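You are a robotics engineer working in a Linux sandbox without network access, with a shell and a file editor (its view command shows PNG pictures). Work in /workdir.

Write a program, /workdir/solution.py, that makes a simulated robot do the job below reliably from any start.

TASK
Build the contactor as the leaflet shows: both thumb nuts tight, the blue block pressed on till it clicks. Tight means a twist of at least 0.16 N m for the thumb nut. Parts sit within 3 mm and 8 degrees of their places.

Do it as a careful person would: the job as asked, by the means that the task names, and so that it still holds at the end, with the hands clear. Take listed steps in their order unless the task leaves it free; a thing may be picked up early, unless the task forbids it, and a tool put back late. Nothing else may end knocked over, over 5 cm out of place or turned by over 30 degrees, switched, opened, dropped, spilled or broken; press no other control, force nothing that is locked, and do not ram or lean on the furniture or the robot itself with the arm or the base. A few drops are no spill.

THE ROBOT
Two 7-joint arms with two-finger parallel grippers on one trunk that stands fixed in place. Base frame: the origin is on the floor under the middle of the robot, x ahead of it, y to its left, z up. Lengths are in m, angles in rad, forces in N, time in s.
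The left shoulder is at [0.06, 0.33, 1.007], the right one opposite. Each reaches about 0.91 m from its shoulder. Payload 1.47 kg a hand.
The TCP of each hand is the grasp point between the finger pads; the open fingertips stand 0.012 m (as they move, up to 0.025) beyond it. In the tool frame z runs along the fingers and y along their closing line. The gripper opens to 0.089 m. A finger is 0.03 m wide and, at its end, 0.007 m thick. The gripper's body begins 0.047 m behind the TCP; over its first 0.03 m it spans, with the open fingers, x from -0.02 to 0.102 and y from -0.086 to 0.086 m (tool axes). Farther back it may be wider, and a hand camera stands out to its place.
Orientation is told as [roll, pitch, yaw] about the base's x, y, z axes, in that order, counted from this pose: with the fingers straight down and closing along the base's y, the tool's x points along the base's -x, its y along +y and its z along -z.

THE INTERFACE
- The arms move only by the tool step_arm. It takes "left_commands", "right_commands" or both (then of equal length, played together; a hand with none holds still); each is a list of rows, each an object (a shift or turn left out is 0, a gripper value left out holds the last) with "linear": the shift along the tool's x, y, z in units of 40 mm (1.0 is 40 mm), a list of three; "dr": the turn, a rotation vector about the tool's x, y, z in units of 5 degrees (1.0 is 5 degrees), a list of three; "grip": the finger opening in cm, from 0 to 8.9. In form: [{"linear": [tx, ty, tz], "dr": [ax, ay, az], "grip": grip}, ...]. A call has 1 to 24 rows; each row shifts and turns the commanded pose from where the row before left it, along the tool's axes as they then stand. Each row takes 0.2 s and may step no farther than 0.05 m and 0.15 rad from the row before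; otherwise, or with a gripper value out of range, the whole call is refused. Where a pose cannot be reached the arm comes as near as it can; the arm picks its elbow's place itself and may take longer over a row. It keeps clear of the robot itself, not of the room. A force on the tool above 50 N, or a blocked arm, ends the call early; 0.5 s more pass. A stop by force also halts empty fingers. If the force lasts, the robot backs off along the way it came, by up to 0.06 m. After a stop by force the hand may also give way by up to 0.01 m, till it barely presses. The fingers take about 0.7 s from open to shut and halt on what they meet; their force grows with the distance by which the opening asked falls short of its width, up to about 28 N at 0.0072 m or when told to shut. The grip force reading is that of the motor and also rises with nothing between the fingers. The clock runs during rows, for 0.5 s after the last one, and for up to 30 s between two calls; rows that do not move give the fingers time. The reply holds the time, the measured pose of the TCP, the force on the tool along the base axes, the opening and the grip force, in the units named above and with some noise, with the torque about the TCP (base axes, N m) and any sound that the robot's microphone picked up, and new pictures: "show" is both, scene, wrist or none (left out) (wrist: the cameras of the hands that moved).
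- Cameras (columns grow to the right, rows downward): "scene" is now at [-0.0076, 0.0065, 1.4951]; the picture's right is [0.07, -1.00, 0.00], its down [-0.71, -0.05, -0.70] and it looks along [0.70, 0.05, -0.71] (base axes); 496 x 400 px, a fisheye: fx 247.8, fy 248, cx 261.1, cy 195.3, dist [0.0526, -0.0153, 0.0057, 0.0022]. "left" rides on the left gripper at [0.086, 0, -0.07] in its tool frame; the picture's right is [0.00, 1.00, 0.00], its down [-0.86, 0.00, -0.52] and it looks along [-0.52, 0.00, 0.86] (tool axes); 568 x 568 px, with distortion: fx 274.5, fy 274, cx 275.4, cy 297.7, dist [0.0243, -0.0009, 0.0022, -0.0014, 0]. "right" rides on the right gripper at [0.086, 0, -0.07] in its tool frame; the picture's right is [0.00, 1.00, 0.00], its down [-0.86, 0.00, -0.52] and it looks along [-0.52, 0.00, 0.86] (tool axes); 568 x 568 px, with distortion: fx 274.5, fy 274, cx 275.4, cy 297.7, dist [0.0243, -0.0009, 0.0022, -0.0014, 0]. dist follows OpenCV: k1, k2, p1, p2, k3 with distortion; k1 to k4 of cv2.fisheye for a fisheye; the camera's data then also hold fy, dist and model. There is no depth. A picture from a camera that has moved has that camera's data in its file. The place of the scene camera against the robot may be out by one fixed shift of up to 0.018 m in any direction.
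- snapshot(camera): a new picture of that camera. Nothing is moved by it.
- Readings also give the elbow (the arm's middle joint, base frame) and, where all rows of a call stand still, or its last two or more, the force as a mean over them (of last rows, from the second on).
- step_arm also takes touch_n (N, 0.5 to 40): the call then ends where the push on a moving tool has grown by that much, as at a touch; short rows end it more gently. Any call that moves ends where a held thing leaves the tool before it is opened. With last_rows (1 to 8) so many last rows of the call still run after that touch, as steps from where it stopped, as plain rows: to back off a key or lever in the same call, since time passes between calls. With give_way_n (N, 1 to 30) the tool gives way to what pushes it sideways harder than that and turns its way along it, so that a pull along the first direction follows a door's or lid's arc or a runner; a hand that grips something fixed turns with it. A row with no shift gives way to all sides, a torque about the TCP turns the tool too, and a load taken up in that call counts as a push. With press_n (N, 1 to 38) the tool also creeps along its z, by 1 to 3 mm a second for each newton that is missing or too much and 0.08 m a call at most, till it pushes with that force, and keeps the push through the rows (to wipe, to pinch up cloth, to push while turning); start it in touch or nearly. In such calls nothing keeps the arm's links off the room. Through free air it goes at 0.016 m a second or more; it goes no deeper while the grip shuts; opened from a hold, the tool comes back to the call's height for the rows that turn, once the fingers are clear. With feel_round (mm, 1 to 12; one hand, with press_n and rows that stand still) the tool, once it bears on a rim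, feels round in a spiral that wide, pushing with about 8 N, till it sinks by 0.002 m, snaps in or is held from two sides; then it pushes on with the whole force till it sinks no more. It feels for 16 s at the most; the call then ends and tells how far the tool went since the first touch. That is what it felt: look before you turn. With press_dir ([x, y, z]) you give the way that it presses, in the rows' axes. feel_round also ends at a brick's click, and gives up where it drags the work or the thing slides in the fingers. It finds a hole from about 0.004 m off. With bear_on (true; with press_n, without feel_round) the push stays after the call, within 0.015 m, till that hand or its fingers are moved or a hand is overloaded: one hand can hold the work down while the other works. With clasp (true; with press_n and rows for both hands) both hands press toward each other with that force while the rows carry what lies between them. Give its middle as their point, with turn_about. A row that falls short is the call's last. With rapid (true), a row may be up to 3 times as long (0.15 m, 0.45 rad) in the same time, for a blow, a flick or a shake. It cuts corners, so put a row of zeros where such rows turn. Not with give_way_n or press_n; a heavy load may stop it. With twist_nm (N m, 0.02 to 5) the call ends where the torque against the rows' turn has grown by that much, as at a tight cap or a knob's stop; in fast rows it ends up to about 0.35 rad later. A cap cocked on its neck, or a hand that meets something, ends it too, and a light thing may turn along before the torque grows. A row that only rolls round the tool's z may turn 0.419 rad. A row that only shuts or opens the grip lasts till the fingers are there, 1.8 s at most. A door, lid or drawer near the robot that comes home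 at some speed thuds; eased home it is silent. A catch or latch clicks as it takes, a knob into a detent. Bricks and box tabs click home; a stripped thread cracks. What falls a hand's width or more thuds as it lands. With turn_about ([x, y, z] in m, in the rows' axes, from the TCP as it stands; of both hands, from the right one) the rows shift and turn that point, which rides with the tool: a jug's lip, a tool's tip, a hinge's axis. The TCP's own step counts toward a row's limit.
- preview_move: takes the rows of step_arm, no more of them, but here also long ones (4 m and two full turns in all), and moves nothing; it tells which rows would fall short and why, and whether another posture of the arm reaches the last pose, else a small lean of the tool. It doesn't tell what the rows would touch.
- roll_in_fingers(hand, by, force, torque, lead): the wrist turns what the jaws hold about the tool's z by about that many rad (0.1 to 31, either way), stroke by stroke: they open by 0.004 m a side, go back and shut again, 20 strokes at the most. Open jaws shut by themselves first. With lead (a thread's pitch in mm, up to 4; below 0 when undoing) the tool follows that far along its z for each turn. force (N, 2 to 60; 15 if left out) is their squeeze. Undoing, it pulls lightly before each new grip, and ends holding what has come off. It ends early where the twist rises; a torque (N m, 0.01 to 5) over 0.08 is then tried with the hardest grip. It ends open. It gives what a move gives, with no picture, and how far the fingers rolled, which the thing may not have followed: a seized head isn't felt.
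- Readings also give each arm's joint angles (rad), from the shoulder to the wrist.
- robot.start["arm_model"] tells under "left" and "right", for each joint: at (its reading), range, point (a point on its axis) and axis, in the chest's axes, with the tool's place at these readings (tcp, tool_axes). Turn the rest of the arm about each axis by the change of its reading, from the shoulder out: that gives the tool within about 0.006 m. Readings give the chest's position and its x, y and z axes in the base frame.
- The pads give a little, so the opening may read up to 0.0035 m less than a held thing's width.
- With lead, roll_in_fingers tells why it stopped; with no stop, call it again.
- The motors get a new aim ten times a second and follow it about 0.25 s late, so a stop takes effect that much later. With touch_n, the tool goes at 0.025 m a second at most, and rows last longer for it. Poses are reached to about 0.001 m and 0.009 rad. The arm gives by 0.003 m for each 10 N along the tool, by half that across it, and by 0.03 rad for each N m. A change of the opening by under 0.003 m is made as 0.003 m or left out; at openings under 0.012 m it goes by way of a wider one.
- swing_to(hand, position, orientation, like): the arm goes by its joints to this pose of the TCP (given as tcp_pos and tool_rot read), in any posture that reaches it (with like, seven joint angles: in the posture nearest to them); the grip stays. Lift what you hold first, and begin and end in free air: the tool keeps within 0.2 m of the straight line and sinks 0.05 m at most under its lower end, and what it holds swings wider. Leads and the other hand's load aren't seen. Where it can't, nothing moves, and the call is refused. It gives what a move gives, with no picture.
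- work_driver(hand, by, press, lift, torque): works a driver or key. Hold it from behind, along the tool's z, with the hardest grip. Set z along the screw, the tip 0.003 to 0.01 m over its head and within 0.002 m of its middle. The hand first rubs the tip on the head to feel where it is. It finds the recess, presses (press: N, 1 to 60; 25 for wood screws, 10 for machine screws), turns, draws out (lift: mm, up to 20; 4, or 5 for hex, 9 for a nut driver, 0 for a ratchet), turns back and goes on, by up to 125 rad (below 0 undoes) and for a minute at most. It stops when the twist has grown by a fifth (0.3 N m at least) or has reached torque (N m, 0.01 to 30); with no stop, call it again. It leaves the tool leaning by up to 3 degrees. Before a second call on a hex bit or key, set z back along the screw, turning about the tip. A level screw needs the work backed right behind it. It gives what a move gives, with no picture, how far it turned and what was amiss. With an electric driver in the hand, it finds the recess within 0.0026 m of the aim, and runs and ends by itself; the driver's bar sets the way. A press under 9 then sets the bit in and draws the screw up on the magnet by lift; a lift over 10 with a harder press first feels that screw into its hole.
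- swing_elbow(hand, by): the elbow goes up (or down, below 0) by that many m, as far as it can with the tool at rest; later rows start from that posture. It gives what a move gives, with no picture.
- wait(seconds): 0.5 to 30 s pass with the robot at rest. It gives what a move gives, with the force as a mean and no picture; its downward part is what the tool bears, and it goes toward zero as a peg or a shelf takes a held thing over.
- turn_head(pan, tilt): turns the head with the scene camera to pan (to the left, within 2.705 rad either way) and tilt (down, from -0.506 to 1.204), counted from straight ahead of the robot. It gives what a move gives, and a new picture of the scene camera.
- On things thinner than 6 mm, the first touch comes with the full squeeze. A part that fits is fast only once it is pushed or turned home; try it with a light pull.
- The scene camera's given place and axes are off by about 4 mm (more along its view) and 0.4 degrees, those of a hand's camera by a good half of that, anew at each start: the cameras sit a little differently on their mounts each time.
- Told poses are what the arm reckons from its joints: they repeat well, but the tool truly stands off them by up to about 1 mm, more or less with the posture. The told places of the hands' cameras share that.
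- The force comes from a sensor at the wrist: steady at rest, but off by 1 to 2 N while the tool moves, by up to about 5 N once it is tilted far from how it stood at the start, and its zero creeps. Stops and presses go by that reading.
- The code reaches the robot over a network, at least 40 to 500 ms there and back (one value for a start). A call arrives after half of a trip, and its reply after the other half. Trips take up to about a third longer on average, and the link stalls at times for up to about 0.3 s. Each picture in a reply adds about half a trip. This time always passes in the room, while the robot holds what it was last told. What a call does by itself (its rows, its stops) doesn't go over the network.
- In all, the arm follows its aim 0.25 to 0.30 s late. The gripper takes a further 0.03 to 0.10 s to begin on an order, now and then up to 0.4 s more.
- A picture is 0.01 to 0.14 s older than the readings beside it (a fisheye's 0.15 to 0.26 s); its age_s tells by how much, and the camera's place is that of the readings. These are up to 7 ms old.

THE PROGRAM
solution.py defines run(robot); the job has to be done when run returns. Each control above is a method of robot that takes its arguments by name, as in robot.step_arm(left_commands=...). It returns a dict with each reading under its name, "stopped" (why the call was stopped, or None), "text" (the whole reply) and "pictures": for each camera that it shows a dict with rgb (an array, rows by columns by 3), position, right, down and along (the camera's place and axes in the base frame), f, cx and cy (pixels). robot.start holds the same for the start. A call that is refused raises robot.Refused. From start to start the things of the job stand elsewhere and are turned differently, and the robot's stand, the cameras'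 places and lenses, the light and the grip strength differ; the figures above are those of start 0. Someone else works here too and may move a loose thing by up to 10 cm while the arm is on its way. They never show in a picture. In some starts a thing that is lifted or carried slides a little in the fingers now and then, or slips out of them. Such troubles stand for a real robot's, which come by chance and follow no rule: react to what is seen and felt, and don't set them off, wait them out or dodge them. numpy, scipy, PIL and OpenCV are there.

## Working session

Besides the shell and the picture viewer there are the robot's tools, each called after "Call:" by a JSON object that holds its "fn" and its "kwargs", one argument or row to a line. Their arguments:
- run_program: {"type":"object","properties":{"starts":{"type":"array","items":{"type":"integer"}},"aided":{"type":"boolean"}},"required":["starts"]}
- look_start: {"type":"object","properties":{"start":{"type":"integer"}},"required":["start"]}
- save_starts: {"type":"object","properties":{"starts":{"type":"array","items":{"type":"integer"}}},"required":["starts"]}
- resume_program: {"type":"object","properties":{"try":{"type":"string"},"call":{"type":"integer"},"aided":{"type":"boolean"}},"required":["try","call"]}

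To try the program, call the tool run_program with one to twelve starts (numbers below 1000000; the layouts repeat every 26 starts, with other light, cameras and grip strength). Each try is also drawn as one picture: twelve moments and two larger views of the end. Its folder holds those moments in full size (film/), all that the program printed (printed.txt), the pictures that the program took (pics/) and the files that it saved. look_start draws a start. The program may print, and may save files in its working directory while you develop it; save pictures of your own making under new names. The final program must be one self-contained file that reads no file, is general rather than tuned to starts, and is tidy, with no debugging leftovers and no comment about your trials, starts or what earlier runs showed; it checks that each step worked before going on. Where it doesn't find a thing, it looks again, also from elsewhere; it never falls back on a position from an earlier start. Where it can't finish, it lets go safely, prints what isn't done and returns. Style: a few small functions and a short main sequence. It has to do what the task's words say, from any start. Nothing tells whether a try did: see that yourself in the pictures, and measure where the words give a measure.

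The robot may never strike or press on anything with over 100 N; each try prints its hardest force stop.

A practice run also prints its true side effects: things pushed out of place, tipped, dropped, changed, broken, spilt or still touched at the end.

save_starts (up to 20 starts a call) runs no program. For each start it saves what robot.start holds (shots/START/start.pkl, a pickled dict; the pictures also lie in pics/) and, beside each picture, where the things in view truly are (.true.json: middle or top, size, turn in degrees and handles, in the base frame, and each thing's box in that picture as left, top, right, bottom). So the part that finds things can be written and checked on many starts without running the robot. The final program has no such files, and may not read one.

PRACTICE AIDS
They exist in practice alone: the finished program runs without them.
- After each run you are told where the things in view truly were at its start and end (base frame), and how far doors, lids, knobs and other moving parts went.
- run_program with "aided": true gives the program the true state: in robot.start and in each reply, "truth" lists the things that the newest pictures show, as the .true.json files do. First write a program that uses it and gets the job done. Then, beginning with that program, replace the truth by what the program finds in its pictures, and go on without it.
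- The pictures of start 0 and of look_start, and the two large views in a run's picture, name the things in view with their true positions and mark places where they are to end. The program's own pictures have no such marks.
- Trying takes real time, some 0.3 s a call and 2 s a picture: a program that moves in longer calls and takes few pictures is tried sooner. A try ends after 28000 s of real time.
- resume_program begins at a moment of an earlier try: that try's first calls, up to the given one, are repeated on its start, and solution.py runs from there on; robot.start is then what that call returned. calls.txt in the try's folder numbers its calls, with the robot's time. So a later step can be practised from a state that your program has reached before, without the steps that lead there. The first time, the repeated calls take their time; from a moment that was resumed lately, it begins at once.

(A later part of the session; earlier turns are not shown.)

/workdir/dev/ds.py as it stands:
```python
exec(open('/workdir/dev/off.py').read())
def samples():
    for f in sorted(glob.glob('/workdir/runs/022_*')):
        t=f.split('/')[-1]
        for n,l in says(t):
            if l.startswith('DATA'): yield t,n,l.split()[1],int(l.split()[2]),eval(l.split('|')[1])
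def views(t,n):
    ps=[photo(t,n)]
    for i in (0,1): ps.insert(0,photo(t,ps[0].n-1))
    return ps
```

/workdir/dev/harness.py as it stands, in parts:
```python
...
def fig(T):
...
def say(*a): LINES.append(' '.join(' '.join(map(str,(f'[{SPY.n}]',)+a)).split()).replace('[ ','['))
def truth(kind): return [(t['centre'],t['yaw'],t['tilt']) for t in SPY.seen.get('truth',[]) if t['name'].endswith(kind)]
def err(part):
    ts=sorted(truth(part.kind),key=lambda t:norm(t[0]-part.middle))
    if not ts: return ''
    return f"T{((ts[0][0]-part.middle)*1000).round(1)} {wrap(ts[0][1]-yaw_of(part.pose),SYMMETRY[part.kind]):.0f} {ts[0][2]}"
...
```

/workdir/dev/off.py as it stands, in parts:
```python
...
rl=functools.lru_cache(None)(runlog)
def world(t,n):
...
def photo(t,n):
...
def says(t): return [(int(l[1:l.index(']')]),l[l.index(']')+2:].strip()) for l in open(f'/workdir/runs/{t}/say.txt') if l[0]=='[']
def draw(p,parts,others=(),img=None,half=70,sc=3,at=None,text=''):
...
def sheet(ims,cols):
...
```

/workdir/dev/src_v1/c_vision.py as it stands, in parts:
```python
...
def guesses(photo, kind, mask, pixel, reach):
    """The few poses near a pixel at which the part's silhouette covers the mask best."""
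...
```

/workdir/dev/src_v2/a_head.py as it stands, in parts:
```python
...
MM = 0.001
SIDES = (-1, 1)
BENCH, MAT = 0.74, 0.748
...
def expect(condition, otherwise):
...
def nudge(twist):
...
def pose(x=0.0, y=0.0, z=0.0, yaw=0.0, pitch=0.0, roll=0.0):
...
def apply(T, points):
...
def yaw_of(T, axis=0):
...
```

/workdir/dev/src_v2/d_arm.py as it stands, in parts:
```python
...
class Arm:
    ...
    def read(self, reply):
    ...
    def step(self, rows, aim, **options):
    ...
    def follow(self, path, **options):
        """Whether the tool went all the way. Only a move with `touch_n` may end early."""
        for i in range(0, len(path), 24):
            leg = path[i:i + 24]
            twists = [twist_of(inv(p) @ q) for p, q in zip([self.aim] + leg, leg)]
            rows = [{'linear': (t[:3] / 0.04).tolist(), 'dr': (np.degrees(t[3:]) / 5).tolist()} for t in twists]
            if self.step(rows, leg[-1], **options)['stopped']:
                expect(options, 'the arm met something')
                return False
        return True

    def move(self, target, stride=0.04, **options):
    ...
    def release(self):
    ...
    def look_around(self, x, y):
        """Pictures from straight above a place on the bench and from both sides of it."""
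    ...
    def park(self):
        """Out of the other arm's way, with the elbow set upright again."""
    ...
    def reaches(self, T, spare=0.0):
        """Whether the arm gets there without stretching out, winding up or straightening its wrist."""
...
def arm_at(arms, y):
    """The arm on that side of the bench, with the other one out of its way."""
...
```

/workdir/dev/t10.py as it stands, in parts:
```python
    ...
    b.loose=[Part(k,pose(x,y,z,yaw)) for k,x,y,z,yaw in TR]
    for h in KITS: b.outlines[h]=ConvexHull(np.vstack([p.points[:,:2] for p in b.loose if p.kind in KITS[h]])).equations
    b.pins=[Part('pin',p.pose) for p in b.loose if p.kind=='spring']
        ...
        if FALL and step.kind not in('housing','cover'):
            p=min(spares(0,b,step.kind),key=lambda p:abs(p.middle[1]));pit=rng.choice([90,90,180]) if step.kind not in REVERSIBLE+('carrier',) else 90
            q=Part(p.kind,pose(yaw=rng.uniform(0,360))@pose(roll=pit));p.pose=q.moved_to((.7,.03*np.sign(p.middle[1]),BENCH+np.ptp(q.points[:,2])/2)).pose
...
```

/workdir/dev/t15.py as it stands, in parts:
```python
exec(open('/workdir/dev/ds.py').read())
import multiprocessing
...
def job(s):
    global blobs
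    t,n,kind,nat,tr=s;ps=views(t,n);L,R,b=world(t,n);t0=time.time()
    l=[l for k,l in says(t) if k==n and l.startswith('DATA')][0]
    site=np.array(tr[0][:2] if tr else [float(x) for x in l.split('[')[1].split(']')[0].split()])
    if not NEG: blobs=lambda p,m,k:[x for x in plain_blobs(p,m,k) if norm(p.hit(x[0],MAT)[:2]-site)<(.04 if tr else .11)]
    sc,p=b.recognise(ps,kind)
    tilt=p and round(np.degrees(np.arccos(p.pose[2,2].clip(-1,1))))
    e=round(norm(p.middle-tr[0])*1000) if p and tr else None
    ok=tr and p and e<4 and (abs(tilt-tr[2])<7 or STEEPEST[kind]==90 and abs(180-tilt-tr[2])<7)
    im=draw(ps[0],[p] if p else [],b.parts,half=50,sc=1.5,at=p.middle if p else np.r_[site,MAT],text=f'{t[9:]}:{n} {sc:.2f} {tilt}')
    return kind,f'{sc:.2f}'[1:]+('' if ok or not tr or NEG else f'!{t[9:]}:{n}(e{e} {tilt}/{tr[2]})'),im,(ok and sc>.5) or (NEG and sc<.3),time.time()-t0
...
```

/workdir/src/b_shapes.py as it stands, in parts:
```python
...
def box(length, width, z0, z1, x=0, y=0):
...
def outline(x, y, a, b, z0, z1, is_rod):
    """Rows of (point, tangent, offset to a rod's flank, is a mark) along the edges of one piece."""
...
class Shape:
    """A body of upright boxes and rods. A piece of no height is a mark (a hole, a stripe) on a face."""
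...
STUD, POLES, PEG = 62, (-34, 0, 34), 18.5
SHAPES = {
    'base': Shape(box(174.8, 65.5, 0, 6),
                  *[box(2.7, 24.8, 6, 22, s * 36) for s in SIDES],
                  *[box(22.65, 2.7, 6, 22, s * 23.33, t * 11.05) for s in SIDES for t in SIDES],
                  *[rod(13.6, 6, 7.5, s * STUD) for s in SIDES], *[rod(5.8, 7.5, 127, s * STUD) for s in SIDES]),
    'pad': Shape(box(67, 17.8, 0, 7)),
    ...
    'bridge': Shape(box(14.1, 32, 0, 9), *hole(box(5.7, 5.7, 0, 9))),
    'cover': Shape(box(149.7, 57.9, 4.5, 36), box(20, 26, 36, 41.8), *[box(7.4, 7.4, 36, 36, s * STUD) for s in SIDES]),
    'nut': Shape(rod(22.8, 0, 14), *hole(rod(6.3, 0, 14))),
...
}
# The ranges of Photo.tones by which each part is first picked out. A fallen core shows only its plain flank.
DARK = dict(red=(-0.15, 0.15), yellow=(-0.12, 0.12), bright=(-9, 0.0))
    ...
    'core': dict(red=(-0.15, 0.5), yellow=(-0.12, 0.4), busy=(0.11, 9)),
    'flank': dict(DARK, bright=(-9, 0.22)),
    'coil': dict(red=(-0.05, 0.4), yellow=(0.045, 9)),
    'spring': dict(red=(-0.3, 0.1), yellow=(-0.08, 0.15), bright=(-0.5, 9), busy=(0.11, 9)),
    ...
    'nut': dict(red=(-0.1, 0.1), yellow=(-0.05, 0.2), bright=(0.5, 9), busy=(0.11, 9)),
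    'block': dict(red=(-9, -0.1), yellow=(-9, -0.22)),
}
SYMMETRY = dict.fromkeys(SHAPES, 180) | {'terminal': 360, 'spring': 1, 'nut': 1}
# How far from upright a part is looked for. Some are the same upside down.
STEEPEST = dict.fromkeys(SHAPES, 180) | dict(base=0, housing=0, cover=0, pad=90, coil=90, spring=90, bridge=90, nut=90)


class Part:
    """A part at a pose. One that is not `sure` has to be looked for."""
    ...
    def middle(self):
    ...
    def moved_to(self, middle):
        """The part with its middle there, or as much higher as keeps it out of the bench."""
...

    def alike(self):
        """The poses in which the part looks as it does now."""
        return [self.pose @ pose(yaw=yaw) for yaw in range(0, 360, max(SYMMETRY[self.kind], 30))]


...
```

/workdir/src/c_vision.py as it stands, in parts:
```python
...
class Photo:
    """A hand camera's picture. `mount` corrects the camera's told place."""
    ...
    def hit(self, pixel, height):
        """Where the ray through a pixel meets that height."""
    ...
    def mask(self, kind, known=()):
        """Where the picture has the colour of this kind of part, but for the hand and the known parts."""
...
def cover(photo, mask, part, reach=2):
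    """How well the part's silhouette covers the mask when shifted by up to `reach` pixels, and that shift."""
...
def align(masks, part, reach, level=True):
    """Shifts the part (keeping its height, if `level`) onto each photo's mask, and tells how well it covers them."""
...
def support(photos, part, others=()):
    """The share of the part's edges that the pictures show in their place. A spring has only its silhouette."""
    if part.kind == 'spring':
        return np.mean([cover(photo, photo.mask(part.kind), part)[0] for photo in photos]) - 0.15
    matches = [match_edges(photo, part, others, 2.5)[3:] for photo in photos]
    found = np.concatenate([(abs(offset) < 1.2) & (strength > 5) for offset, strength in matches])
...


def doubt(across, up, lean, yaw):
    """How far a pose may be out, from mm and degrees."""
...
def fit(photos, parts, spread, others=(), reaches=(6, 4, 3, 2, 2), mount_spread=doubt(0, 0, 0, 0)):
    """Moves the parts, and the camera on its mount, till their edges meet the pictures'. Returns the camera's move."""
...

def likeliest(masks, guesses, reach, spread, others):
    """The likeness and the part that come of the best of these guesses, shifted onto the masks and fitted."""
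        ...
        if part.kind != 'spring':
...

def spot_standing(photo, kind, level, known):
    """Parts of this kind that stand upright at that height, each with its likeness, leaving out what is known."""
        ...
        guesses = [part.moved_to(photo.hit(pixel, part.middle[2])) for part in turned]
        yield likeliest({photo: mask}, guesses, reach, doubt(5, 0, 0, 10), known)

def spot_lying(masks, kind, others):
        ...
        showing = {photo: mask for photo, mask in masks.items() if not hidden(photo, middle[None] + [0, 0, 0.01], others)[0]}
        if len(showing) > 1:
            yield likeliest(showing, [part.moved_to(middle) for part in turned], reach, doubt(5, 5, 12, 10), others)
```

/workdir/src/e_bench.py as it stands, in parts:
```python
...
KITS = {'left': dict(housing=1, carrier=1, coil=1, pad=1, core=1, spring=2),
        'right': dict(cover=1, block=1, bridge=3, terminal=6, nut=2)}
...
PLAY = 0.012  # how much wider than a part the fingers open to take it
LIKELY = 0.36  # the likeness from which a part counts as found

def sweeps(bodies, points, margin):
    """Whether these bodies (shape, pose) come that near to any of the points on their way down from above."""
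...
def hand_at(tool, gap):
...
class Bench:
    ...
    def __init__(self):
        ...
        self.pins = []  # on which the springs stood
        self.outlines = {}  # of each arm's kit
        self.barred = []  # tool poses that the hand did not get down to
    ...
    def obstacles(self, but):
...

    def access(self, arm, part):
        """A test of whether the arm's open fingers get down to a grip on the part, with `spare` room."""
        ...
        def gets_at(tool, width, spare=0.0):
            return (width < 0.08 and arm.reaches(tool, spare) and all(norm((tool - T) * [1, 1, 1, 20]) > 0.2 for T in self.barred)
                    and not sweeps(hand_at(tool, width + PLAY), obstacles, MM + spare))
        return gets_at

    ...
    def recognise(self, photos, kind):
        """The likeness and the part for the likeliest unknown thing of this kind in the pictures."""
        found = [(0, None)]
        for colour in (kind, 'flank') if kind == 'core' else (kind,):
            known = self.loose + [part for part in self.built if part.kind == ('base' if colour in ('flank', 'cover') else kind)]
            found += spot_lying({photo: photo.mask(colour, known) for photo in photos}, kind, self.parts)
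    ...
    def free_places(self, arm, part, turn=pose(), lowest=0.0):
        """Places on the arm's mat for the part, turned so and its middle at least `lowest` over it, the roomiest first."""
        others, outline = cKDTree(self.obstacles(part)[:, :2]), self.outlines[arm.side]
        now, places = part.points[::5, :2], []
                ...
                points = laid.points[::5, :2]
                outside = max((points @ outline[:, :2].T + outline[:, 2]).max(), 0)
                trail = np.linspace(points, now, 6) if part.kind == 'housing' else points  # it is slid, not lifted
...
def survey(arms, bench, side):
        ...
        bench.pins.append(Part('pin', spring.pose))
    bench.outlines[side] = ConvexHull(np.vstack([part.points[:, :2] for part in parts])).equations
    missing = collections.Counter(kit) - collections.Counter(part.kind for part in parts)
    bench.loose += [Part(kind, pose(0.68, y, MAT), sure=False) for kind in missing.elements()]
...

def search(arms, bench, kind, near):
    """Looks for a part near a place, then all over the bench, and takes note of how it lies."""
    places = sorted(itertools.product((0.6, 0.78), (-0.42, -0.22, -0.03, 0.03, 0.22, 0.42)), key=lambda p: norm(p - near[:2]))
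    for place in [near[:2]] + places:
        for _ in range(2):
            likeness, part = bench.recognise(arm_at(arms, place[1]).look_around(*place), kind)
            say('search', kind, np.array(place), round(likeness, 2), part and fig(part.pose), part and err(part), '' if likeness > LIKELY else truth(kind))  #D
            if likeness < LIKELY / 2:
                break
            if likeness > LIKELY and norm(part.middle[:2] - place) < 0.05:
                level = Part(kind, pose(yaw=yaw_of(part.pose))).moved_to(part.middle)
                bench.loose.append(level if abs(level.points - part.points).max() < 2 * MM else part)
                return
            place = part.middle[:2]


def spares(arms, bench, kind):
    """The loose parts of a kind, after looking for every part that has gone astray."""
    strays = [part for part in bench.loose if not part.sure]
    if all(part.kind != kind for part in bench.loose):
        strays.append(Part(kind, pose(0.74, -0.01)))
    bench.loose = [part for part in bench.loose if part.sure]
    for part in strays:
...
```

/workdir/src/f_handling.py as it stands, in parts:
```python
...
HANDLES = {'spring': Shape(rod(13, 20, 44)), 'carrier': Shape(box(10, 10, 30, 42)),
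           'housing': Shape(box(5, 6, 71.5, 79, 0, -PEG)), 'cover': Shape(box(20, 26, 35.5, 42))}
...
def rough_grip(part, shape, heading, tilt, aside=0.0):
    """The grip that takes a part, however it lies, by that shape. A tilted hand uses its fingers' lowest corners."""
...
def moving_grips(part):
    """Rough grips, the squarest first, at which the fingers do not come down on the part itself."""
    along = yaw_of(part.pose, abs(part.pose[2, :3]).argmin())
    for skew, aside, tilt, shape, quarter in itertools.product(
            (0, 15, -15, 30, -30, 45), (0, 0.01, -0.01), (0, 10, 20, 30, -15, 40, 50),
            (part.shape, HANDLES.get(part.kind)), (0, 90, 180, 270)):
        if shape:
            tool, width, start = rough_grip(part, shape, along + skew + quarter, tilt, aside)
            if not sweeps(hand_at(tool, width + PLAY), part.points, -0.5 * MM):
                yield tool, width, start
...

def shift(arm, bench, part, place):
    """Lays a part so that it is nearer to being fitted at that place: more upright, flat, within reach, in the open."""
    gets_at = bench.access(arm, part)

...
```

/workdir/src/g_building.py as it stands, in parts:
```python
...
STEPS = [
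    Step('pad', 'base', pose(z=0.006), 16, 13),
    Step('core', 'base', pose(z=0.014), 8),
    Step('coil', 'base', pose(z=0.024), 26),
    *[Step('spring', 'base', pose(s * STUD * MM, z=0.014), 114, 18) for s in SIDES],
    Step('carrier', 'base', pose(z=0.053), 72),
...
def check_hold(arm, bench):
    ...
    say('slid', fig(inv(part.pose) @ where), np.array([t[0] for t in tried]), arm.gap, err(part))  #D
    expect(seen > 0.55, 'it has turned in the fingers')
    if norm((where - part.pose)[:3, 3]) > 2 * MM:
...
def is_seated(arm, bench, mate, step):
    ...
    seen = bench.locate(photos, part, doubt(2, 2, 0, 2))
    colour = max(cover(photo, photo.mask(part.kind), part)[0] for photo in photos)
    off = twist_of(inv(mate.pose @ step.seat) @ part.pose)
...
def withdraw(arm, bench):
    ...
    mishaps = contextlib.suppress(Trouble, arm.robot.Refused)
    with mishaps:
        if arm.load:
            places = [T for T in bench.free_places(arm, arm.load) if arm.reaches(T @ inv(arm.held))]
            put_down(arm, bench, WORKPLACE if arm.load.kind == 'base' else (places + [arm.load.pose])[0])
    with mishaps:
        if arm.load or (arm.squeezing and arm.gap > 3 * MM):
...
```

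View /workdir/pics/a.png

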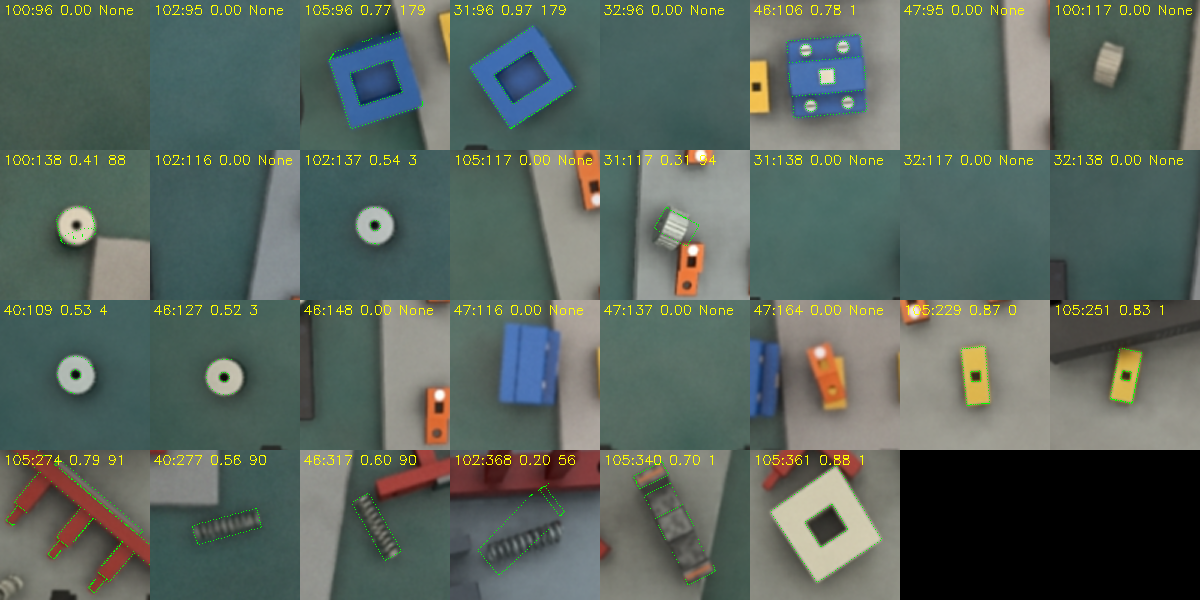

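```bash
cd /workdir && python - <<'E'
exec(open('/workdir/dev/ds.py').read())
ims=[]
for a in '100:138 102:137 32:138 47:137 105:117 31:138 46:148'.split():
    t,n=a.split(':');p=views('022_start'+t,int(n))[0];im=np.uint8(p.image[40:440,60:500,::-1]).copy();cv2.putText(im,a,(3,20),0,.7,(0,255,255),2);ims.append(cv2.resize(im,(300,273),interpolation=cv2.INTER_AREA))
sheet(ims,4)
E
```

```text
(no output)
```

View /workdir/pics/a.png

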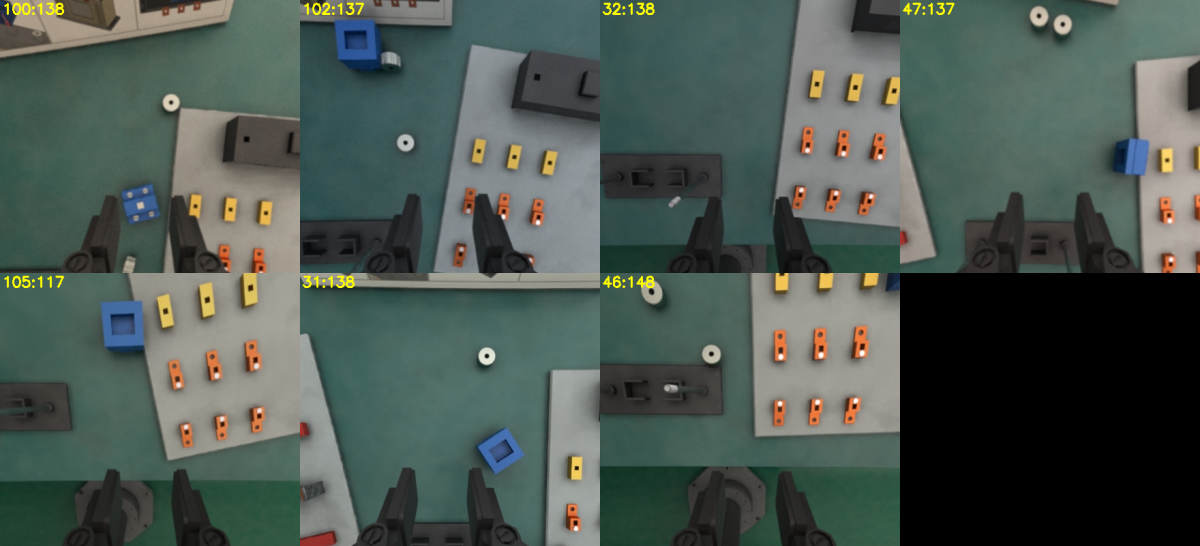

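```bash
cd /workdir && python - <<'E'
from dev.sub import sub
sub('b_shapes.py',"# The ranges of Photo.tones by which each part is first picked out. A fallen core shows only its plain flank.","# The ranges of Photo.tones by which each part is first picked out.")
sub('b_shapes.py',"    'flank': dict(DARK, bright=(-9, 0.22)),\n","")
sub('b_shapes.py',"""yellow=(-9, -0.22)),
}
""","""yellow=(-9, -0.22)),
    'iron': dict(DARK, bright=(-9, 0.22)),
    'steel': dict(red=(-0.15, 0.15), yellow=(-0.1, 0.2), bright=(0.2, 9)),
}
# Grey parts stand out in other ways, by how they lie and on what.
LOOKS = {kind: [kind] for kind in SHAPES} | dict(core=['core', 'iron', 'cover'], nut=['nut', 'steel', 'spring'])
""")
sub('e_bench.py',"for colour in (kind, 'flank') if kind == 'core' else (kind,):","for colour in LOOKS[kind]:")
sub('e_bench.py',"('flank', 'cover')","('iron', 'cover')")
sub('g_building.py',"colour = max(cover(photo, photo.mask(part.kind), part)[0] for photo in photos)","colour = max(cover(photo, photo.mask(look), part)[0] for photo in photos for look in LOOKS[part.kind])")
E
sed -i 's/(.04 if tr else .11)/(.04 if tr else .4)/' dev/t15.py
export OMP_NUM_THREADS=1 OPENBLAS_NUM_THREADS=1; time python dev/t15.py block,nut,core
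```

```text
block 8s .64 .77 .78 .81 .82 .93 .97
nut 4s .00 .07 .31 .41 .42 .45 .49 .60 .65 .67 .74 .78 .81 .81
core 27s .20!102:368(e62 56/90) .55 .61 .68 .70 .74 .78
real	2m36.953s
user	5m5.934s
sys	0m1.277s
```

View /workdir/pics/a.png

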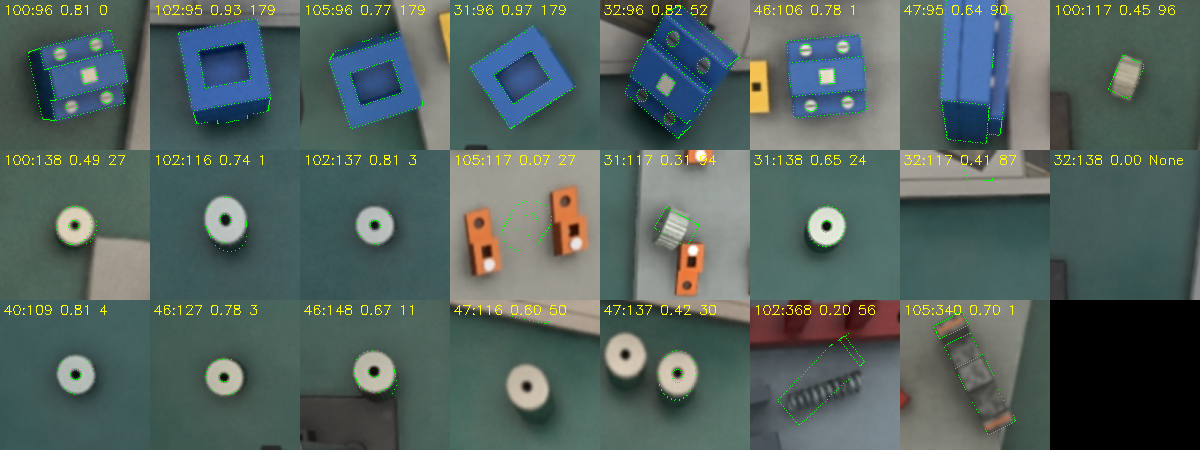

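```bash
cd /workdir && python - <<'E'
from dev.sub import sub
sub('b_shapes.py','''    def alike(self):''','''    def levelled(self):
        """The part laid flat on its nearest face."""
        i = abs(self.pose[2, :3]).argmax()
        turn = Rotation.align_vectors([[0, 0, np.sign(self.pose[2, i])]], [self.pose[:3, i]])[0]
        return Part(self.kind, nudge([0, 0, 0, *turn.as_rotvec()]) @ self.pose).moved_to(self.middle)

    def alike(self):''')
s=open('src/c_vision.py').read();a=s.index('def likeliest');b=s.index('def spot_standing')
s=s[:a]+'''def likeliest(masks, guesses, reach, standing, others):
    """The likeness and the part that come of the best of these guesses. Lying flat is likelier than leaning."""
    def fitted(part, spread, reaches, prior):
        if part.kind != 'spring':
            fit(list(masks), [part], spread, others, reaches)
        colour = np.mean([cover(photo, mask, part)[0] for photo, mask in masks.items()])
        return prior * colour * support(list(masks), part, others), part

    covering = sorted(((align(masks, part, reach, standing), part) for part in guesses), key=lambda s: -s[0])
    covering = [part for colour, part in covering if colour > 0.45 and part.bottom > BENCH - 0.015]
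    if standing:
        scored = [fitted(part, doubt(5, 0, 0, 10), (6, 4, 3, 2, 2), 1) for part in covering[:4]]
    else:
        scored = [fitted(part, doubt(5, 5, 12, 10), (12, 9, 6, 4, 3, 2)[2 * (reach < 30):], 0.8) for part in covering[:20]]
        scored += [fitted(part.levelled(), doubt(3, 3, 0, 5), (4, 3, 2), 1) for _, part in sorted(scored, key=lambda s: -s[0])[:8]]
    return max(scored, key=lambda s: s[0], default=(0, None))


'''+s[b:]
open('src/c_vision.py','w').write(s)
sub('c_vision.py',"guesses, reach, doubt(5, 0, 0, 10), known)","guesses, reach, True, known)")
sub('c_vision.py',"reach, doubt(5, 5, 12, 10), others)","reach, False, others)")
E
python - <<'E'
exec(open('/workdir/dev/ds.py').read())
ims=[]
for t,n,k,at in (('022_start31',117,'nut',None),('022_start102',368,'core',[.683,.255,.757])):
    L,R,b=world(t,n)
    for p in views(t,n)[:2]:
        at=np.array(at if at is not None else [.6,-.175,.76])
        ims.append(draw(p,[],at=at,half=50,sc=1.5))
        for c in LOOKS[k]: ims.append(draw(p,[],img=p.mask(c,b.loose)*255.,at=at,half=50,sc=1.5))
sheet(ims,8)
E
```

```text
(no output)
```

View /workdir/pics/a.png

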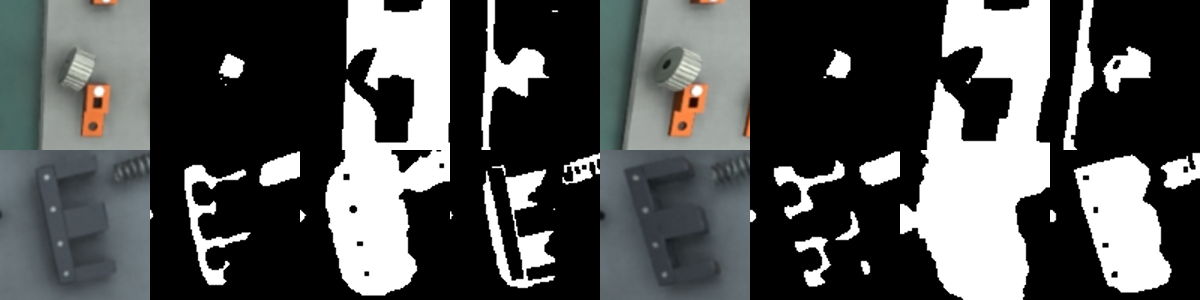

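```bash
cd /workdir && python - <<'E'
from dev.sub import sub
sub('b_shapes.py',"""    'iron': dict(DARK, bright=(-9, 0.22)),
""","""    'iron': dict(DARK, bright=(-9, 0.22)),
    'shaded iron': dict(DARK, bright=(-9, 0.08)),
""")
sub('b_shapes.py',"['core', 'iron', 'cover']","['core', 'iron', 'shaded iron', 'cover']")
sub('e_bench.py',"('base' if colour in ('iron', 'cover') else kind)","('base' if colour in LOOKS['core'][1:] else kind)")
E
export OMP_NUM_THREADS=1 OPENBLAS_NUM_THREADS=1; python dev/t12.py 021_start101:192 021_start27:393,399 021_start3:287,299 021_start107:633,654 021_start101:106 | cut -c1-120;  python dev/t15.py nut,core,pad
```

```text
021_start101 192 core 0.43 [698.8 122.7 757.4  90.    0.   90. ] T[-1.7  0.3 -0.4] -0 90 30s
021_start27 393 housing 0.83 [679.6 312.1 748.2   0.    0.   91. ] T[ 0.4 -1.1  0.3] 0 0 7s
021_start27 399 housing 0.33 [682.8 311.9 748.5   0.    0.   88.1] T[-2.8 -0.9  0. ] 3 0 5s
021_start3 287 housing 0.87 [694.2 159.2 748.9   0.    0.   76.9] T[ 0.8 -0.2 -0.4] 0 0 7s
021_start3 299 housing 0.88 [694.2 159.2 748.7   0.    0.   76.9] T[ 0.8 -0.2 -0.2] 0 0 5s
021_start107 633 cover 0.73 [ 710.8 -220.6  749.     0.     0.    90.6] T[-1.8 -0.4 -3.2] 0 0 3s
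021_start107 654 cover 0.8 [ 681.6 -238.8  748.8    0.     0.   165.9] T[-1.6 -0.2 -3. ] 0 0 2s
021_start101 106 pad 0.88 [699.8  76.  739.8   0.    0.   89.5] T[-0.8  0.   0.7] 1 0 2s
nut 4s .00 .06 .33 .33 .37 .39 .40 .56 .56 .62 .68 .75 .79 .80
core 31s .30 .54 .61 .69 .70 .75 .77
pad 2s .71!47:418(e1 14/157) .84!46:399(e0 0/172) .85 .86 .87 .90 .92
```

```bash
cd /workdir && cp pics/a.png pics/b.png; export OMP_NUM_THREADS=1 OPENBLAS_NUM_THREADS=1; time python dev/t15.py nut,terminal,bridge,carrier,spring,core,coil,pad neg 10; python -c "
import cv2,numpy as np
cv2.imwrite('pics/a.png',np.vstack([cv2.imread('pics/b.png'),cv2.imread('pics/a.png')]))"
```

```text
nut 2s .08 .16 .17 .21 .22 .26 .37
terminal 0s .00 .00 .00 .00 .00 .00 .00 .00 .00 .00
bridge 0s .00 .00 .00 .00 .00 .00 .00 .00 .00 .00
carrier 0s .00 .00 .00 .00 .00 .00 .00 .00 .00 .00
spring 0s .00 .00 .00 .00 .00 .14 .17 .18 .29 .29
core 25s .10 .13 .19 .19 .21 .27 .27 .30 .31 .73
coil 2s .00 .00 .00 .00 .00 .00 .33 .40 .63 .70
pad 1s .00 .00 .00 .00 .00 .00 .24 .36 .42 .64
real	2m31.941s
user	4m58.506s
sys	0m0.532s
```

View /workdir/pics/a.png

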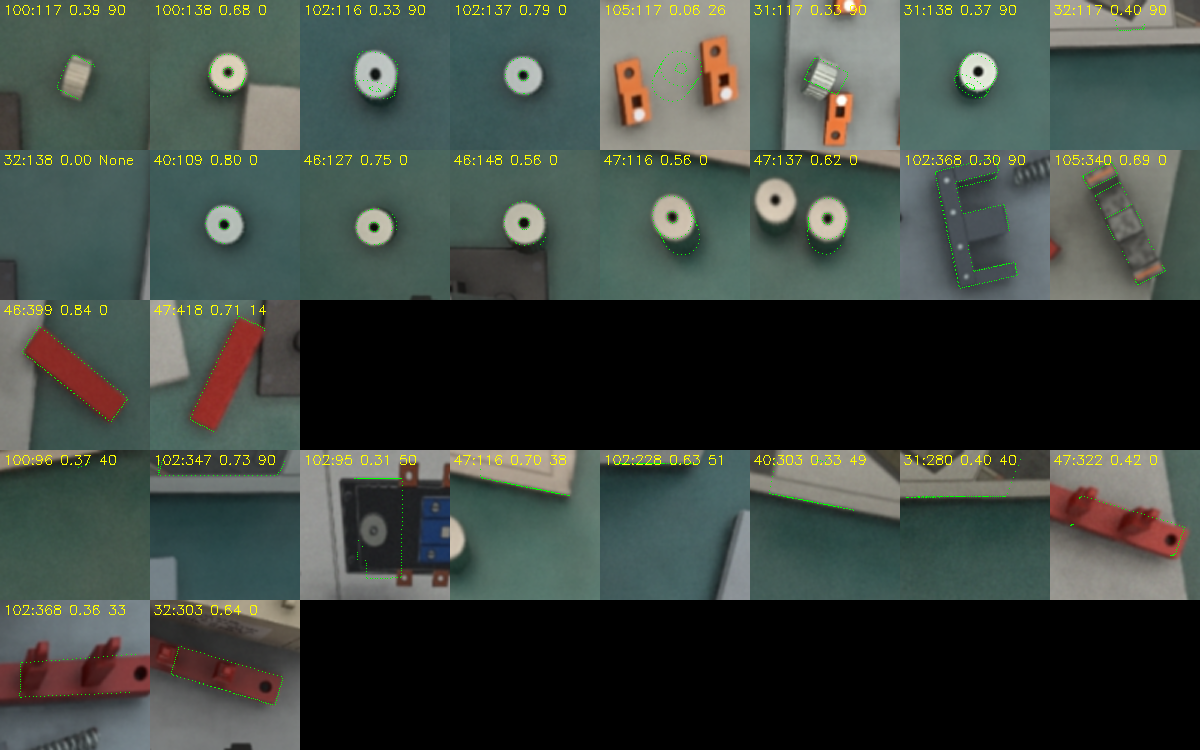

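```bash
cd /workdir && python - <<'E'
from dev.sub import sub
sub('c_vision.py',"""        scored = [fitted(part, doubt(5, 5, 12, 10), (12, 9, 6, 4, 3, 2)[2 * (reach < 30):], 0.8) for part in covering[:20]]
""","""        shortlist = covering[:18] + [part for part in covering[18:] if part.upright][:2]
        scored = [fitted(part, doubt(5, 5, 12, 10), (12, 9, 6, 4, 3, 2)[2 * (reach < 30):], 0.8) for part in shortlist]
""")
sub('c_vision.py',"        if len(showing) > 1:","        if len(showing) > 1 and norm(pixel - photos[0].centre) < 200:")
sub('c_vision.py','''def likeliest(''','''def mat_outline(photo, known):
    """The sides of the mat in the picture, as rows (a, b, c) for which a x + b y + c is the distance outside."""
    mask = cv2.morphologyEx(photo.mask('steel', known), cv2.MORPH_OPEN, np.ones((5, 5)))
    patches = [photo.hit(c[:, 0], MAT)[:, :2] for c in cv2.findContours(mask, cv2.RETR_EXTERNAL, cv2.CHAIN_APPROX_NONE)[0]
               if cv2.pointPolygonTest(cv2.convexHull(c), photo.centre, True) > -40]
    expect(patches, 'the mat was not found')
    return ConvexHull(cv2.boxPoints(cv2.minAreaRect(np.float32(np.vstack(patches))))).equations


def likeliest(''')
sub('b_shapes.py',"'cover': Shape(box(149.7, 57.9, 4.5, 36), box(20, 26, 36, 41.8), *[box(7.4, 7.4, 36, 36, s * STUD) for s in SIDES]),","""'cover': Shape(box(149.7, 57.9, 4.5, 36), box(20, 26, 36, 41.8), *[box(3, 57.9, 0, 4.5, s * 73.35) for s in SIDES],
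                   *[box(7.4, 7.4, 36, 36, s * STUD) for s in SIDES]),""")
E
python - <<'E'
exec(open('/workdir/dev/off.py').read())
ims=[]
for f in sorted(glob.glob('runs/02[12]_*')):
    t=f[5:];log,st=rl(t);L,R,b=world(t,0);ns=[n for n in log if log[n][2]['pictures']];out=[]
    for n in (ns[0],ns[1],ns[6],ns[7]):
        p=photo(t,n);e=mat_outline(p,b.loose);e=e[np.argsort(np.arctan2(e[:,1],e[:,0])+.7+6.283*(np.arctan2(e[:,1],e[:,0])<-.7))]
        out.append('%.0fx%.0f'%(-(e[0,2]+e[2,2])*1000,-(e[1,2]+e[3,2])*1000))
    print(t[9:],*out,end=' | ')
print()
for t in ('021_start31','021_start107','021_start111','021_start104','021_start44'):
    S=says(t);n=[n for n,l in S if l.startswith('===== spring')][0];L,R,b=world(t,n)
    p2=photo(t,n);p1=photo(t,p2.n-1)
    for st in STEPS[3:5]:
        g=Part('spring',b.built[0].pose@st.seat);align({p:p.mask('spring') for p in (p1,p2)},g,10);print('%.2f %.2f'%(support([p1],g),support([p2],g)),end='; ')
    n=[n for n,l in S if l.startswith('===== cover')][0];L,R,b=world(t,n);c=[p for p in b.loose if p.kind=='cover'][0]
    if len(ims)<2: ims.append(draw(photo(t,n+7),[c],half=150,sc=1.4))
L,R,b=world('021_start107',608);c=[p for p in b.loose if p.kind=='cover'][0];p=photo('021_start107',608);print(support([p],c));ims.append(draw(p,[c],img=p.image*1.8,half=150,sc=1.4,at=c.middle+[0,-.045,0]))
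sheet(ims,3)
E
```

```text
101 328x259 328x258 328x289 328x287 | 104 330x260 329x259 328x289 329x289 | 107 328x259 327x258 327x289 328x288 | 111 328x259 328x259 328x289 328x288 | 27 328x259 328x258 328x290 329x289 | 3 329x259 329x257 329x289 328x288 | 31 329x259 329x259 328x288 328x288 | 44 329x259 328x259 329x289 328x288 | 100 328x259 328x258 329x289 329x289 | 102 329x259 328x259 329x289 328x288 | 105 329x260 329x259 328x288 329x288 | 31 327x259 328x259 327x289 328x288 | 32 328x259 328x258 328x289 328x288 | 40 327x259 328x259 328x288 328x288 | 46 328x259 328x258 329x289 329x289 | 47 329x259 328x259 329x289 328x288 | 
0.13 0.15; -0.00 -0.07; 0.19 0.16; 0.26 0.09; 0.12 -0.03; 0.19 0.16; -0.03 -0.15; 0.12 0.12; 0.12 0.04; 0.23 -0.09; 0.16260162601626016
```

View /workdir/pics/a.png

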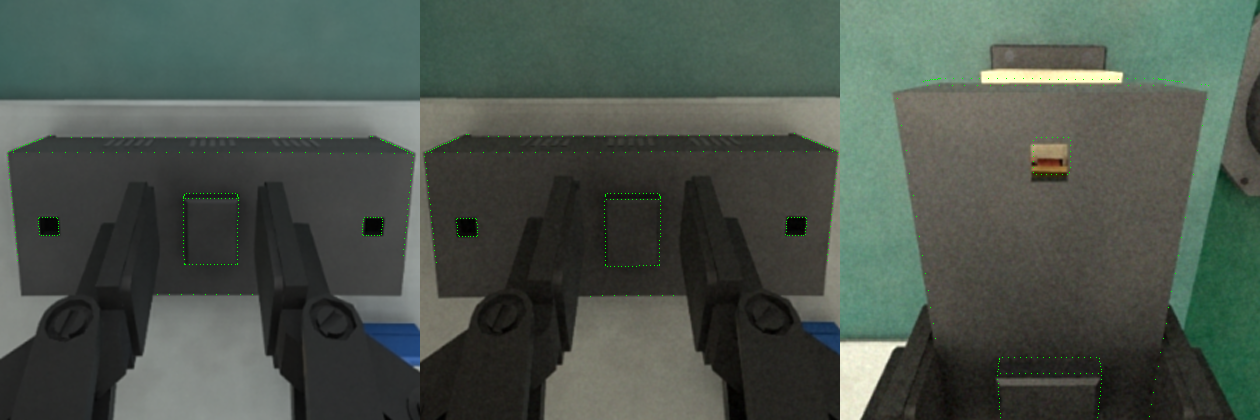

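```bash
cd /workdir && python - <<'E'
from dev.sub import sub
sub('c_vision.py',"for photo in photos]) - 0.15","for photo in photos]) - 0.05")
sub('d_arm.py',"""            if self.step(rows, leg[-1], **options)['stopped']:
                expect(options, 'the arm met something')
                return False
""","""            if self.step(rows, leg[-1], **options)['stopped']:
                expect(options, 'the arm met something')
                return False
            expect(norm((self.pose - leg[-1])[:3, 3]) < 0.01, 'the arm does not reach there')
""")
sub('e_bench.py',"self.outlines = {}  # of each arm's kit","self.mats = {}  # the outline of each arm's mat")
sub('e_bench.py','''    def access(self''','''    def floor(self, points):
        inside = [(points[:, :2] @ mat[:, :2].T + mat[:, 2]).max(1) < 0 for mat in self.mats.values()]
        return np.where(np.any(inside, axis=0), MAT, BENCH)

    def access(self''')
sub('e_bench.py','''            return (width < 0.08 and arm.reaches(tool, spare) and all(norm((tool - T) * [1, 1, 1, 20]) > 0.2 for T in self.barred)
                    and not sweeps(hand_at(tool, width + PLAY), obstacles, MM + spare))
''','''            if width > 0.08 or not arm.reaches(tool, spare) or any(norm((tool - T) * [1, 1, 1, 20]) < 0.2 for T in self.barred):
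                return False
            hand = hand_at(tool, width + PLAY)
            points = apply(tool, hand[0][0].points)
            return (points[:, 2] - self.floor(points)).min() > -2.5 * MM and not sweeps(hand, obstacles, MM + spare)
''')
sub('e_bench.py',"others, outline = cKDTree(self.obstacles(part)[:, :2]), self.outlines[arm.side]","others, mat = cKDTree(self.obstacles(part)[:, :2]), self.mats[arm.side]")
sub('e_bench.py',"max((points @ outline[:, :2].T + outline[:, 2]).max(), 0)","max((points @ mat[:, :2].T + mat[:, 2]).max() + 0.025, 0)")
sub('e_bench.py',"    bench.outlines[side] = ConvexHull(np.vstack([part.points[:, :2] for part in parts])).equations\n","    bench.mats[side] = mat_outline(photos[0], parts)\n")
s=open('src/e_bench.py').read();a=s.index('def search');b=s.index('def spares')
s=s[:a]+'''def search(arms, bench, kind, near):
    """Looks for a part near a place, then all over the bench, and takes note of how it lies."""
    def examine(place):
        likeness, part = bench.recognise(arm_at(arms, place[1]).look_around(*place), kind)
        say('search', kind, np.array(place), round(likeness, 2), part and fig(part.pose), part and err(part))  #D
        return likeness, part

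    found = []
    places = sorted(itertools.product((0.6, 0.8), (-0.44, -0.24, -0.06, 0.06, 0.24, 0.44)), key=lambda p: norm(p - near[:2]))
    for place in [near[:2]] + places:
        likeness, part = examine(place)
        if likeness > LIKELY / 2 and norm(part.middle[:2] - place) > 0.05:
            likeness, part = examine(part.middle[:2])
        found.append((likeness, part))
        if likeness > CERTAIN:
            break
    likeness, part = max(found, key=lambda s: s[0])
    if likeness > LIKELY * 2 / 3:
        bench.loose.append(part)


'''+s[b:]
open('src/e_bench.py','w').write(s)
sub('e_bench.py',"LIKELY = 0.36  # the likeness from which a part counts as found","POSSIBLE, LIKELY, CERTAIN = 0.22, 0.36, 0.42  # grades of likeness")
sub('e_bench.py',"LIKELY / 2","POSSIBLE");sub('e_bench.py',"LIKELY * 2 / 3","POSSIBLE")
sub('f_handling.py','''    along = yaw_of(part.pose, abs(part.pose[2, :3]).argmin())
    for skew, aside, tilt, shape, quarter in itertools.product(
            (0, 15, -15, 30, -30, 45), (0, 0.01, -0.01), (0, 10, 20, 30, -15, 40, 50),
            (part.shape, HANDLES.get(part.kind)), (0, 90, 180, 270)):
        if shape:
            tool, width, start = rough_grip(part, shape, along + skew + quarter, tilt, aside)
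''','''    across = yaw_of(part.pose, (abs(part.pose[2, :3]) + 3 * (part.shape.high - part.shape.low)).argmin())
    for skew, quarter, aside, tilt, shape, half in itertools.product(
            (0, 15, -15, 30, -30, 45), (90, 0), (0, 0.01, -0.01), (0, 10, 20, 30, -15, 40, 50),
            (part.shape, HANDLES.get(part.kind)), (0, 180)):
        if shape:
            tool, width, start = rough_grip(part, shape, across + skew + quarter + half, tilt, aside)
''')
sub('f_handling.py','''        shift(arm, bench, part, place)
''','''        shift(arm, bench, part, place)
        arm.park()
''')
sub('g_building.py',"expect(seen > 0.55,","expect(seen > 0.45,")
sub('g_building.py','''    with mishaps:
        if arm.load or (arm.squeezing and arm.gap > 3 * MM):
            arm.release()
        arm.park()
''','''    with mishaps:
        if arm.load or arm.squeezing:
            arm.release()
        arm.park()
''')
E
python - <<'E'
s=open('/workdir/dev/t10.py').read()
s=s.replace("for h in KITS: b.outlines[h]=ConvexHull(np.vstack([p.points[:,:2] for p in b.loose if p.kind in KITS[h]])).equations","for h in KITS: b.mats[h]=ConvexHull(cv2.boxPoints(cv2.minAreaRect(np.float32(np.vstack([p.points[:,:2] for p in b.loose if p.kind in KITS[h]]))))).equations-[0,0,.02]")
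s=s.replace("step.kind not in REVERSIBLE+('carrier',)","step.kind in('terminal','block')")
open('/workdir/dev/t10.py','w').write(s)
E
export OMP_NUM_THREADS=1 OPENBLAS_NUM_THREADS=1; timeout 250 python dev/t10.py | head -4; timeout 300 python dev/t10.py fall | head -2
```

```text
27 1 |hou -11/20/w5 >755,299,-10 79/0/w58 |cov 13/30/w20 >755,-279,13 -77/0/w58
31 1 |hou 12/20/w5 >755,279,-18 72/0/w58 |cov 0/20/w20 >740,-259,0 -90/0/w58
32 1 |hou -14/20/w5 >785,299,-43 46/12/w58 |cov -5/20/w20 >740,-279,-4 -95/0/w58
35 1 |hou -5/20/w5 >740,239,-4 85/0/w58 |cov 2/20/w20 >740,-259,2 -88/0/w58
27 38 |pad 49/10/w7 >605,299,49 -131/10/w7 >605,299,-130 -131/10/w7 >605,299,-130 -131/10/w7 >605,299,-130 -131/10/w7 >605,299,-130 -131/10/w7 >605,299,-130 -131/10/w7 >605,299,-130 -131/10/w7 >605,299,-130 FAIL it could not be stood up within reach |cor -83/10/w36 >590,240,-7 -98/55/w68 >620,259,-97 -8/0/w18 |coi 15/10/w24 >650,259,14 -75/-35/w49 >620,279,-75 15/0/w46 |spr -84/10/w13 >665,259,-84 -11/0/w13 |spr 23/0/w13 >620,259,52 53/55/w13 >620,259,52 -7/0/w13 |car -31/10/w51 >665,279,-31 59/55/w10 >650,279,58 59/0/w10 |hou -11/20/w5 >755,299,-10 79/0/w58 |ter -7/10/w14 >620,-399,67 13/0/w14 |ter 16/10/w11 >665,-239,15 13/0/w14 |ter 24/10/w14 >620,-259,53 13/4/w14 |ter 91/55/w14 >665,-240,90 13/0/w14 |ter 102/55/w14 >665,-260,102 68/55/w14 >620,-379,67 68/0/w14 |ter -7/10/w14 >665,-259,-82 98/-35/w14 >665,-259,97 -82/55/w14 >665,-259,-82 -82/0/w14 |bri -27/10/w14 >665,-239,-56 13/0/w14 |bri -49/10/w9 >650,-240,-19 13/0/w14 |bri 15/10/w9 >680,-239,14 105/-35/w14 >680,-240,104 -75/0/w14 |cov 13/30/w20 >755,-279,13 -77/0/w58 |nut FAIL the fingers cannot get at it |nut FAIL the fingers cannot get at it |blo FAIL the fingers cannot get at it
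31 57 |pad -29/10/w67 >635,199,1 -89/0/w7 >635,199,-88 -89/0/w7 >635,199,-88 -89/0/w7 >635,199,-88 -89/0/w7 >635,199,-88 -89/0/w7 >635,199,-88 -89/0/w7 >635,199,-88 -89/0/w7 >635,199,-88 FAIL it could not be stood up within reach |cor 53/10/w36 >695,219,52 -127/0/w36 >695,219,-127 -127/0/w36 >695,219,-127 -127/0/w36 >695,219,-127 -127/0/w36 >695,219,-127 -127/0/w36 >695,219,-127 -127/0/w36 >695,219,-127 -127/0/w36 >695,219,-127 FAIL it could not be stood up within reach |coi 42/10/w24 >665,199,11 -78/55/w49 >665,219,-78 12/0/w46 |spr 48/10/w13 >605,319,78 12/0/w13 |spr -91/10/w13 >650,219,-91 -91/-35/w13 >650,219,-91 -1/0/w13 |car -7/10/w51 >695,219,-6 -97/-35/w10 >695,219,-96 83/0/w10 |hou 12/20/w5 >755,279,-18 72/0/w58 |ter -23/10/w14 >590,-359,-53 0/0/w14 |ter -22/10/w14 >590,-219,-52 0/0/w14 |ter -40/10/w11 >605,-199,-39 50/-35/w14 >590,-220,50 50/0/w14 |ter -10/10/w14 >605,-220,64 0/0/w14 |ter 9/10/w11 >575,-199,9 99/-35/w14 >620,-220,99 -81/0/w14 |ter -5/10/w11 >665,-199,-5 85/-35/w14 >665,-219,84 -95/0/w14 |bri -40/10/w9 >605,-199,-39 0/0/w14 |bri -24/10/w9 >635,-199,-23 0/0/w14 |bri -51/10/w9 >635,-200,-21 69/-35/w14 >635,-219,68 69/0/w14 |cov 0/20/w20 >740,-259,0 -90/0/w58 |nut 101/50/w26 >620,-199,100 0/0/w24 |nut 101/40/w19 >605,-199,130 56/-35/w23 >605,-199,55 -4/0/w24 |blo FAIL the fingers cannot get at it
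```

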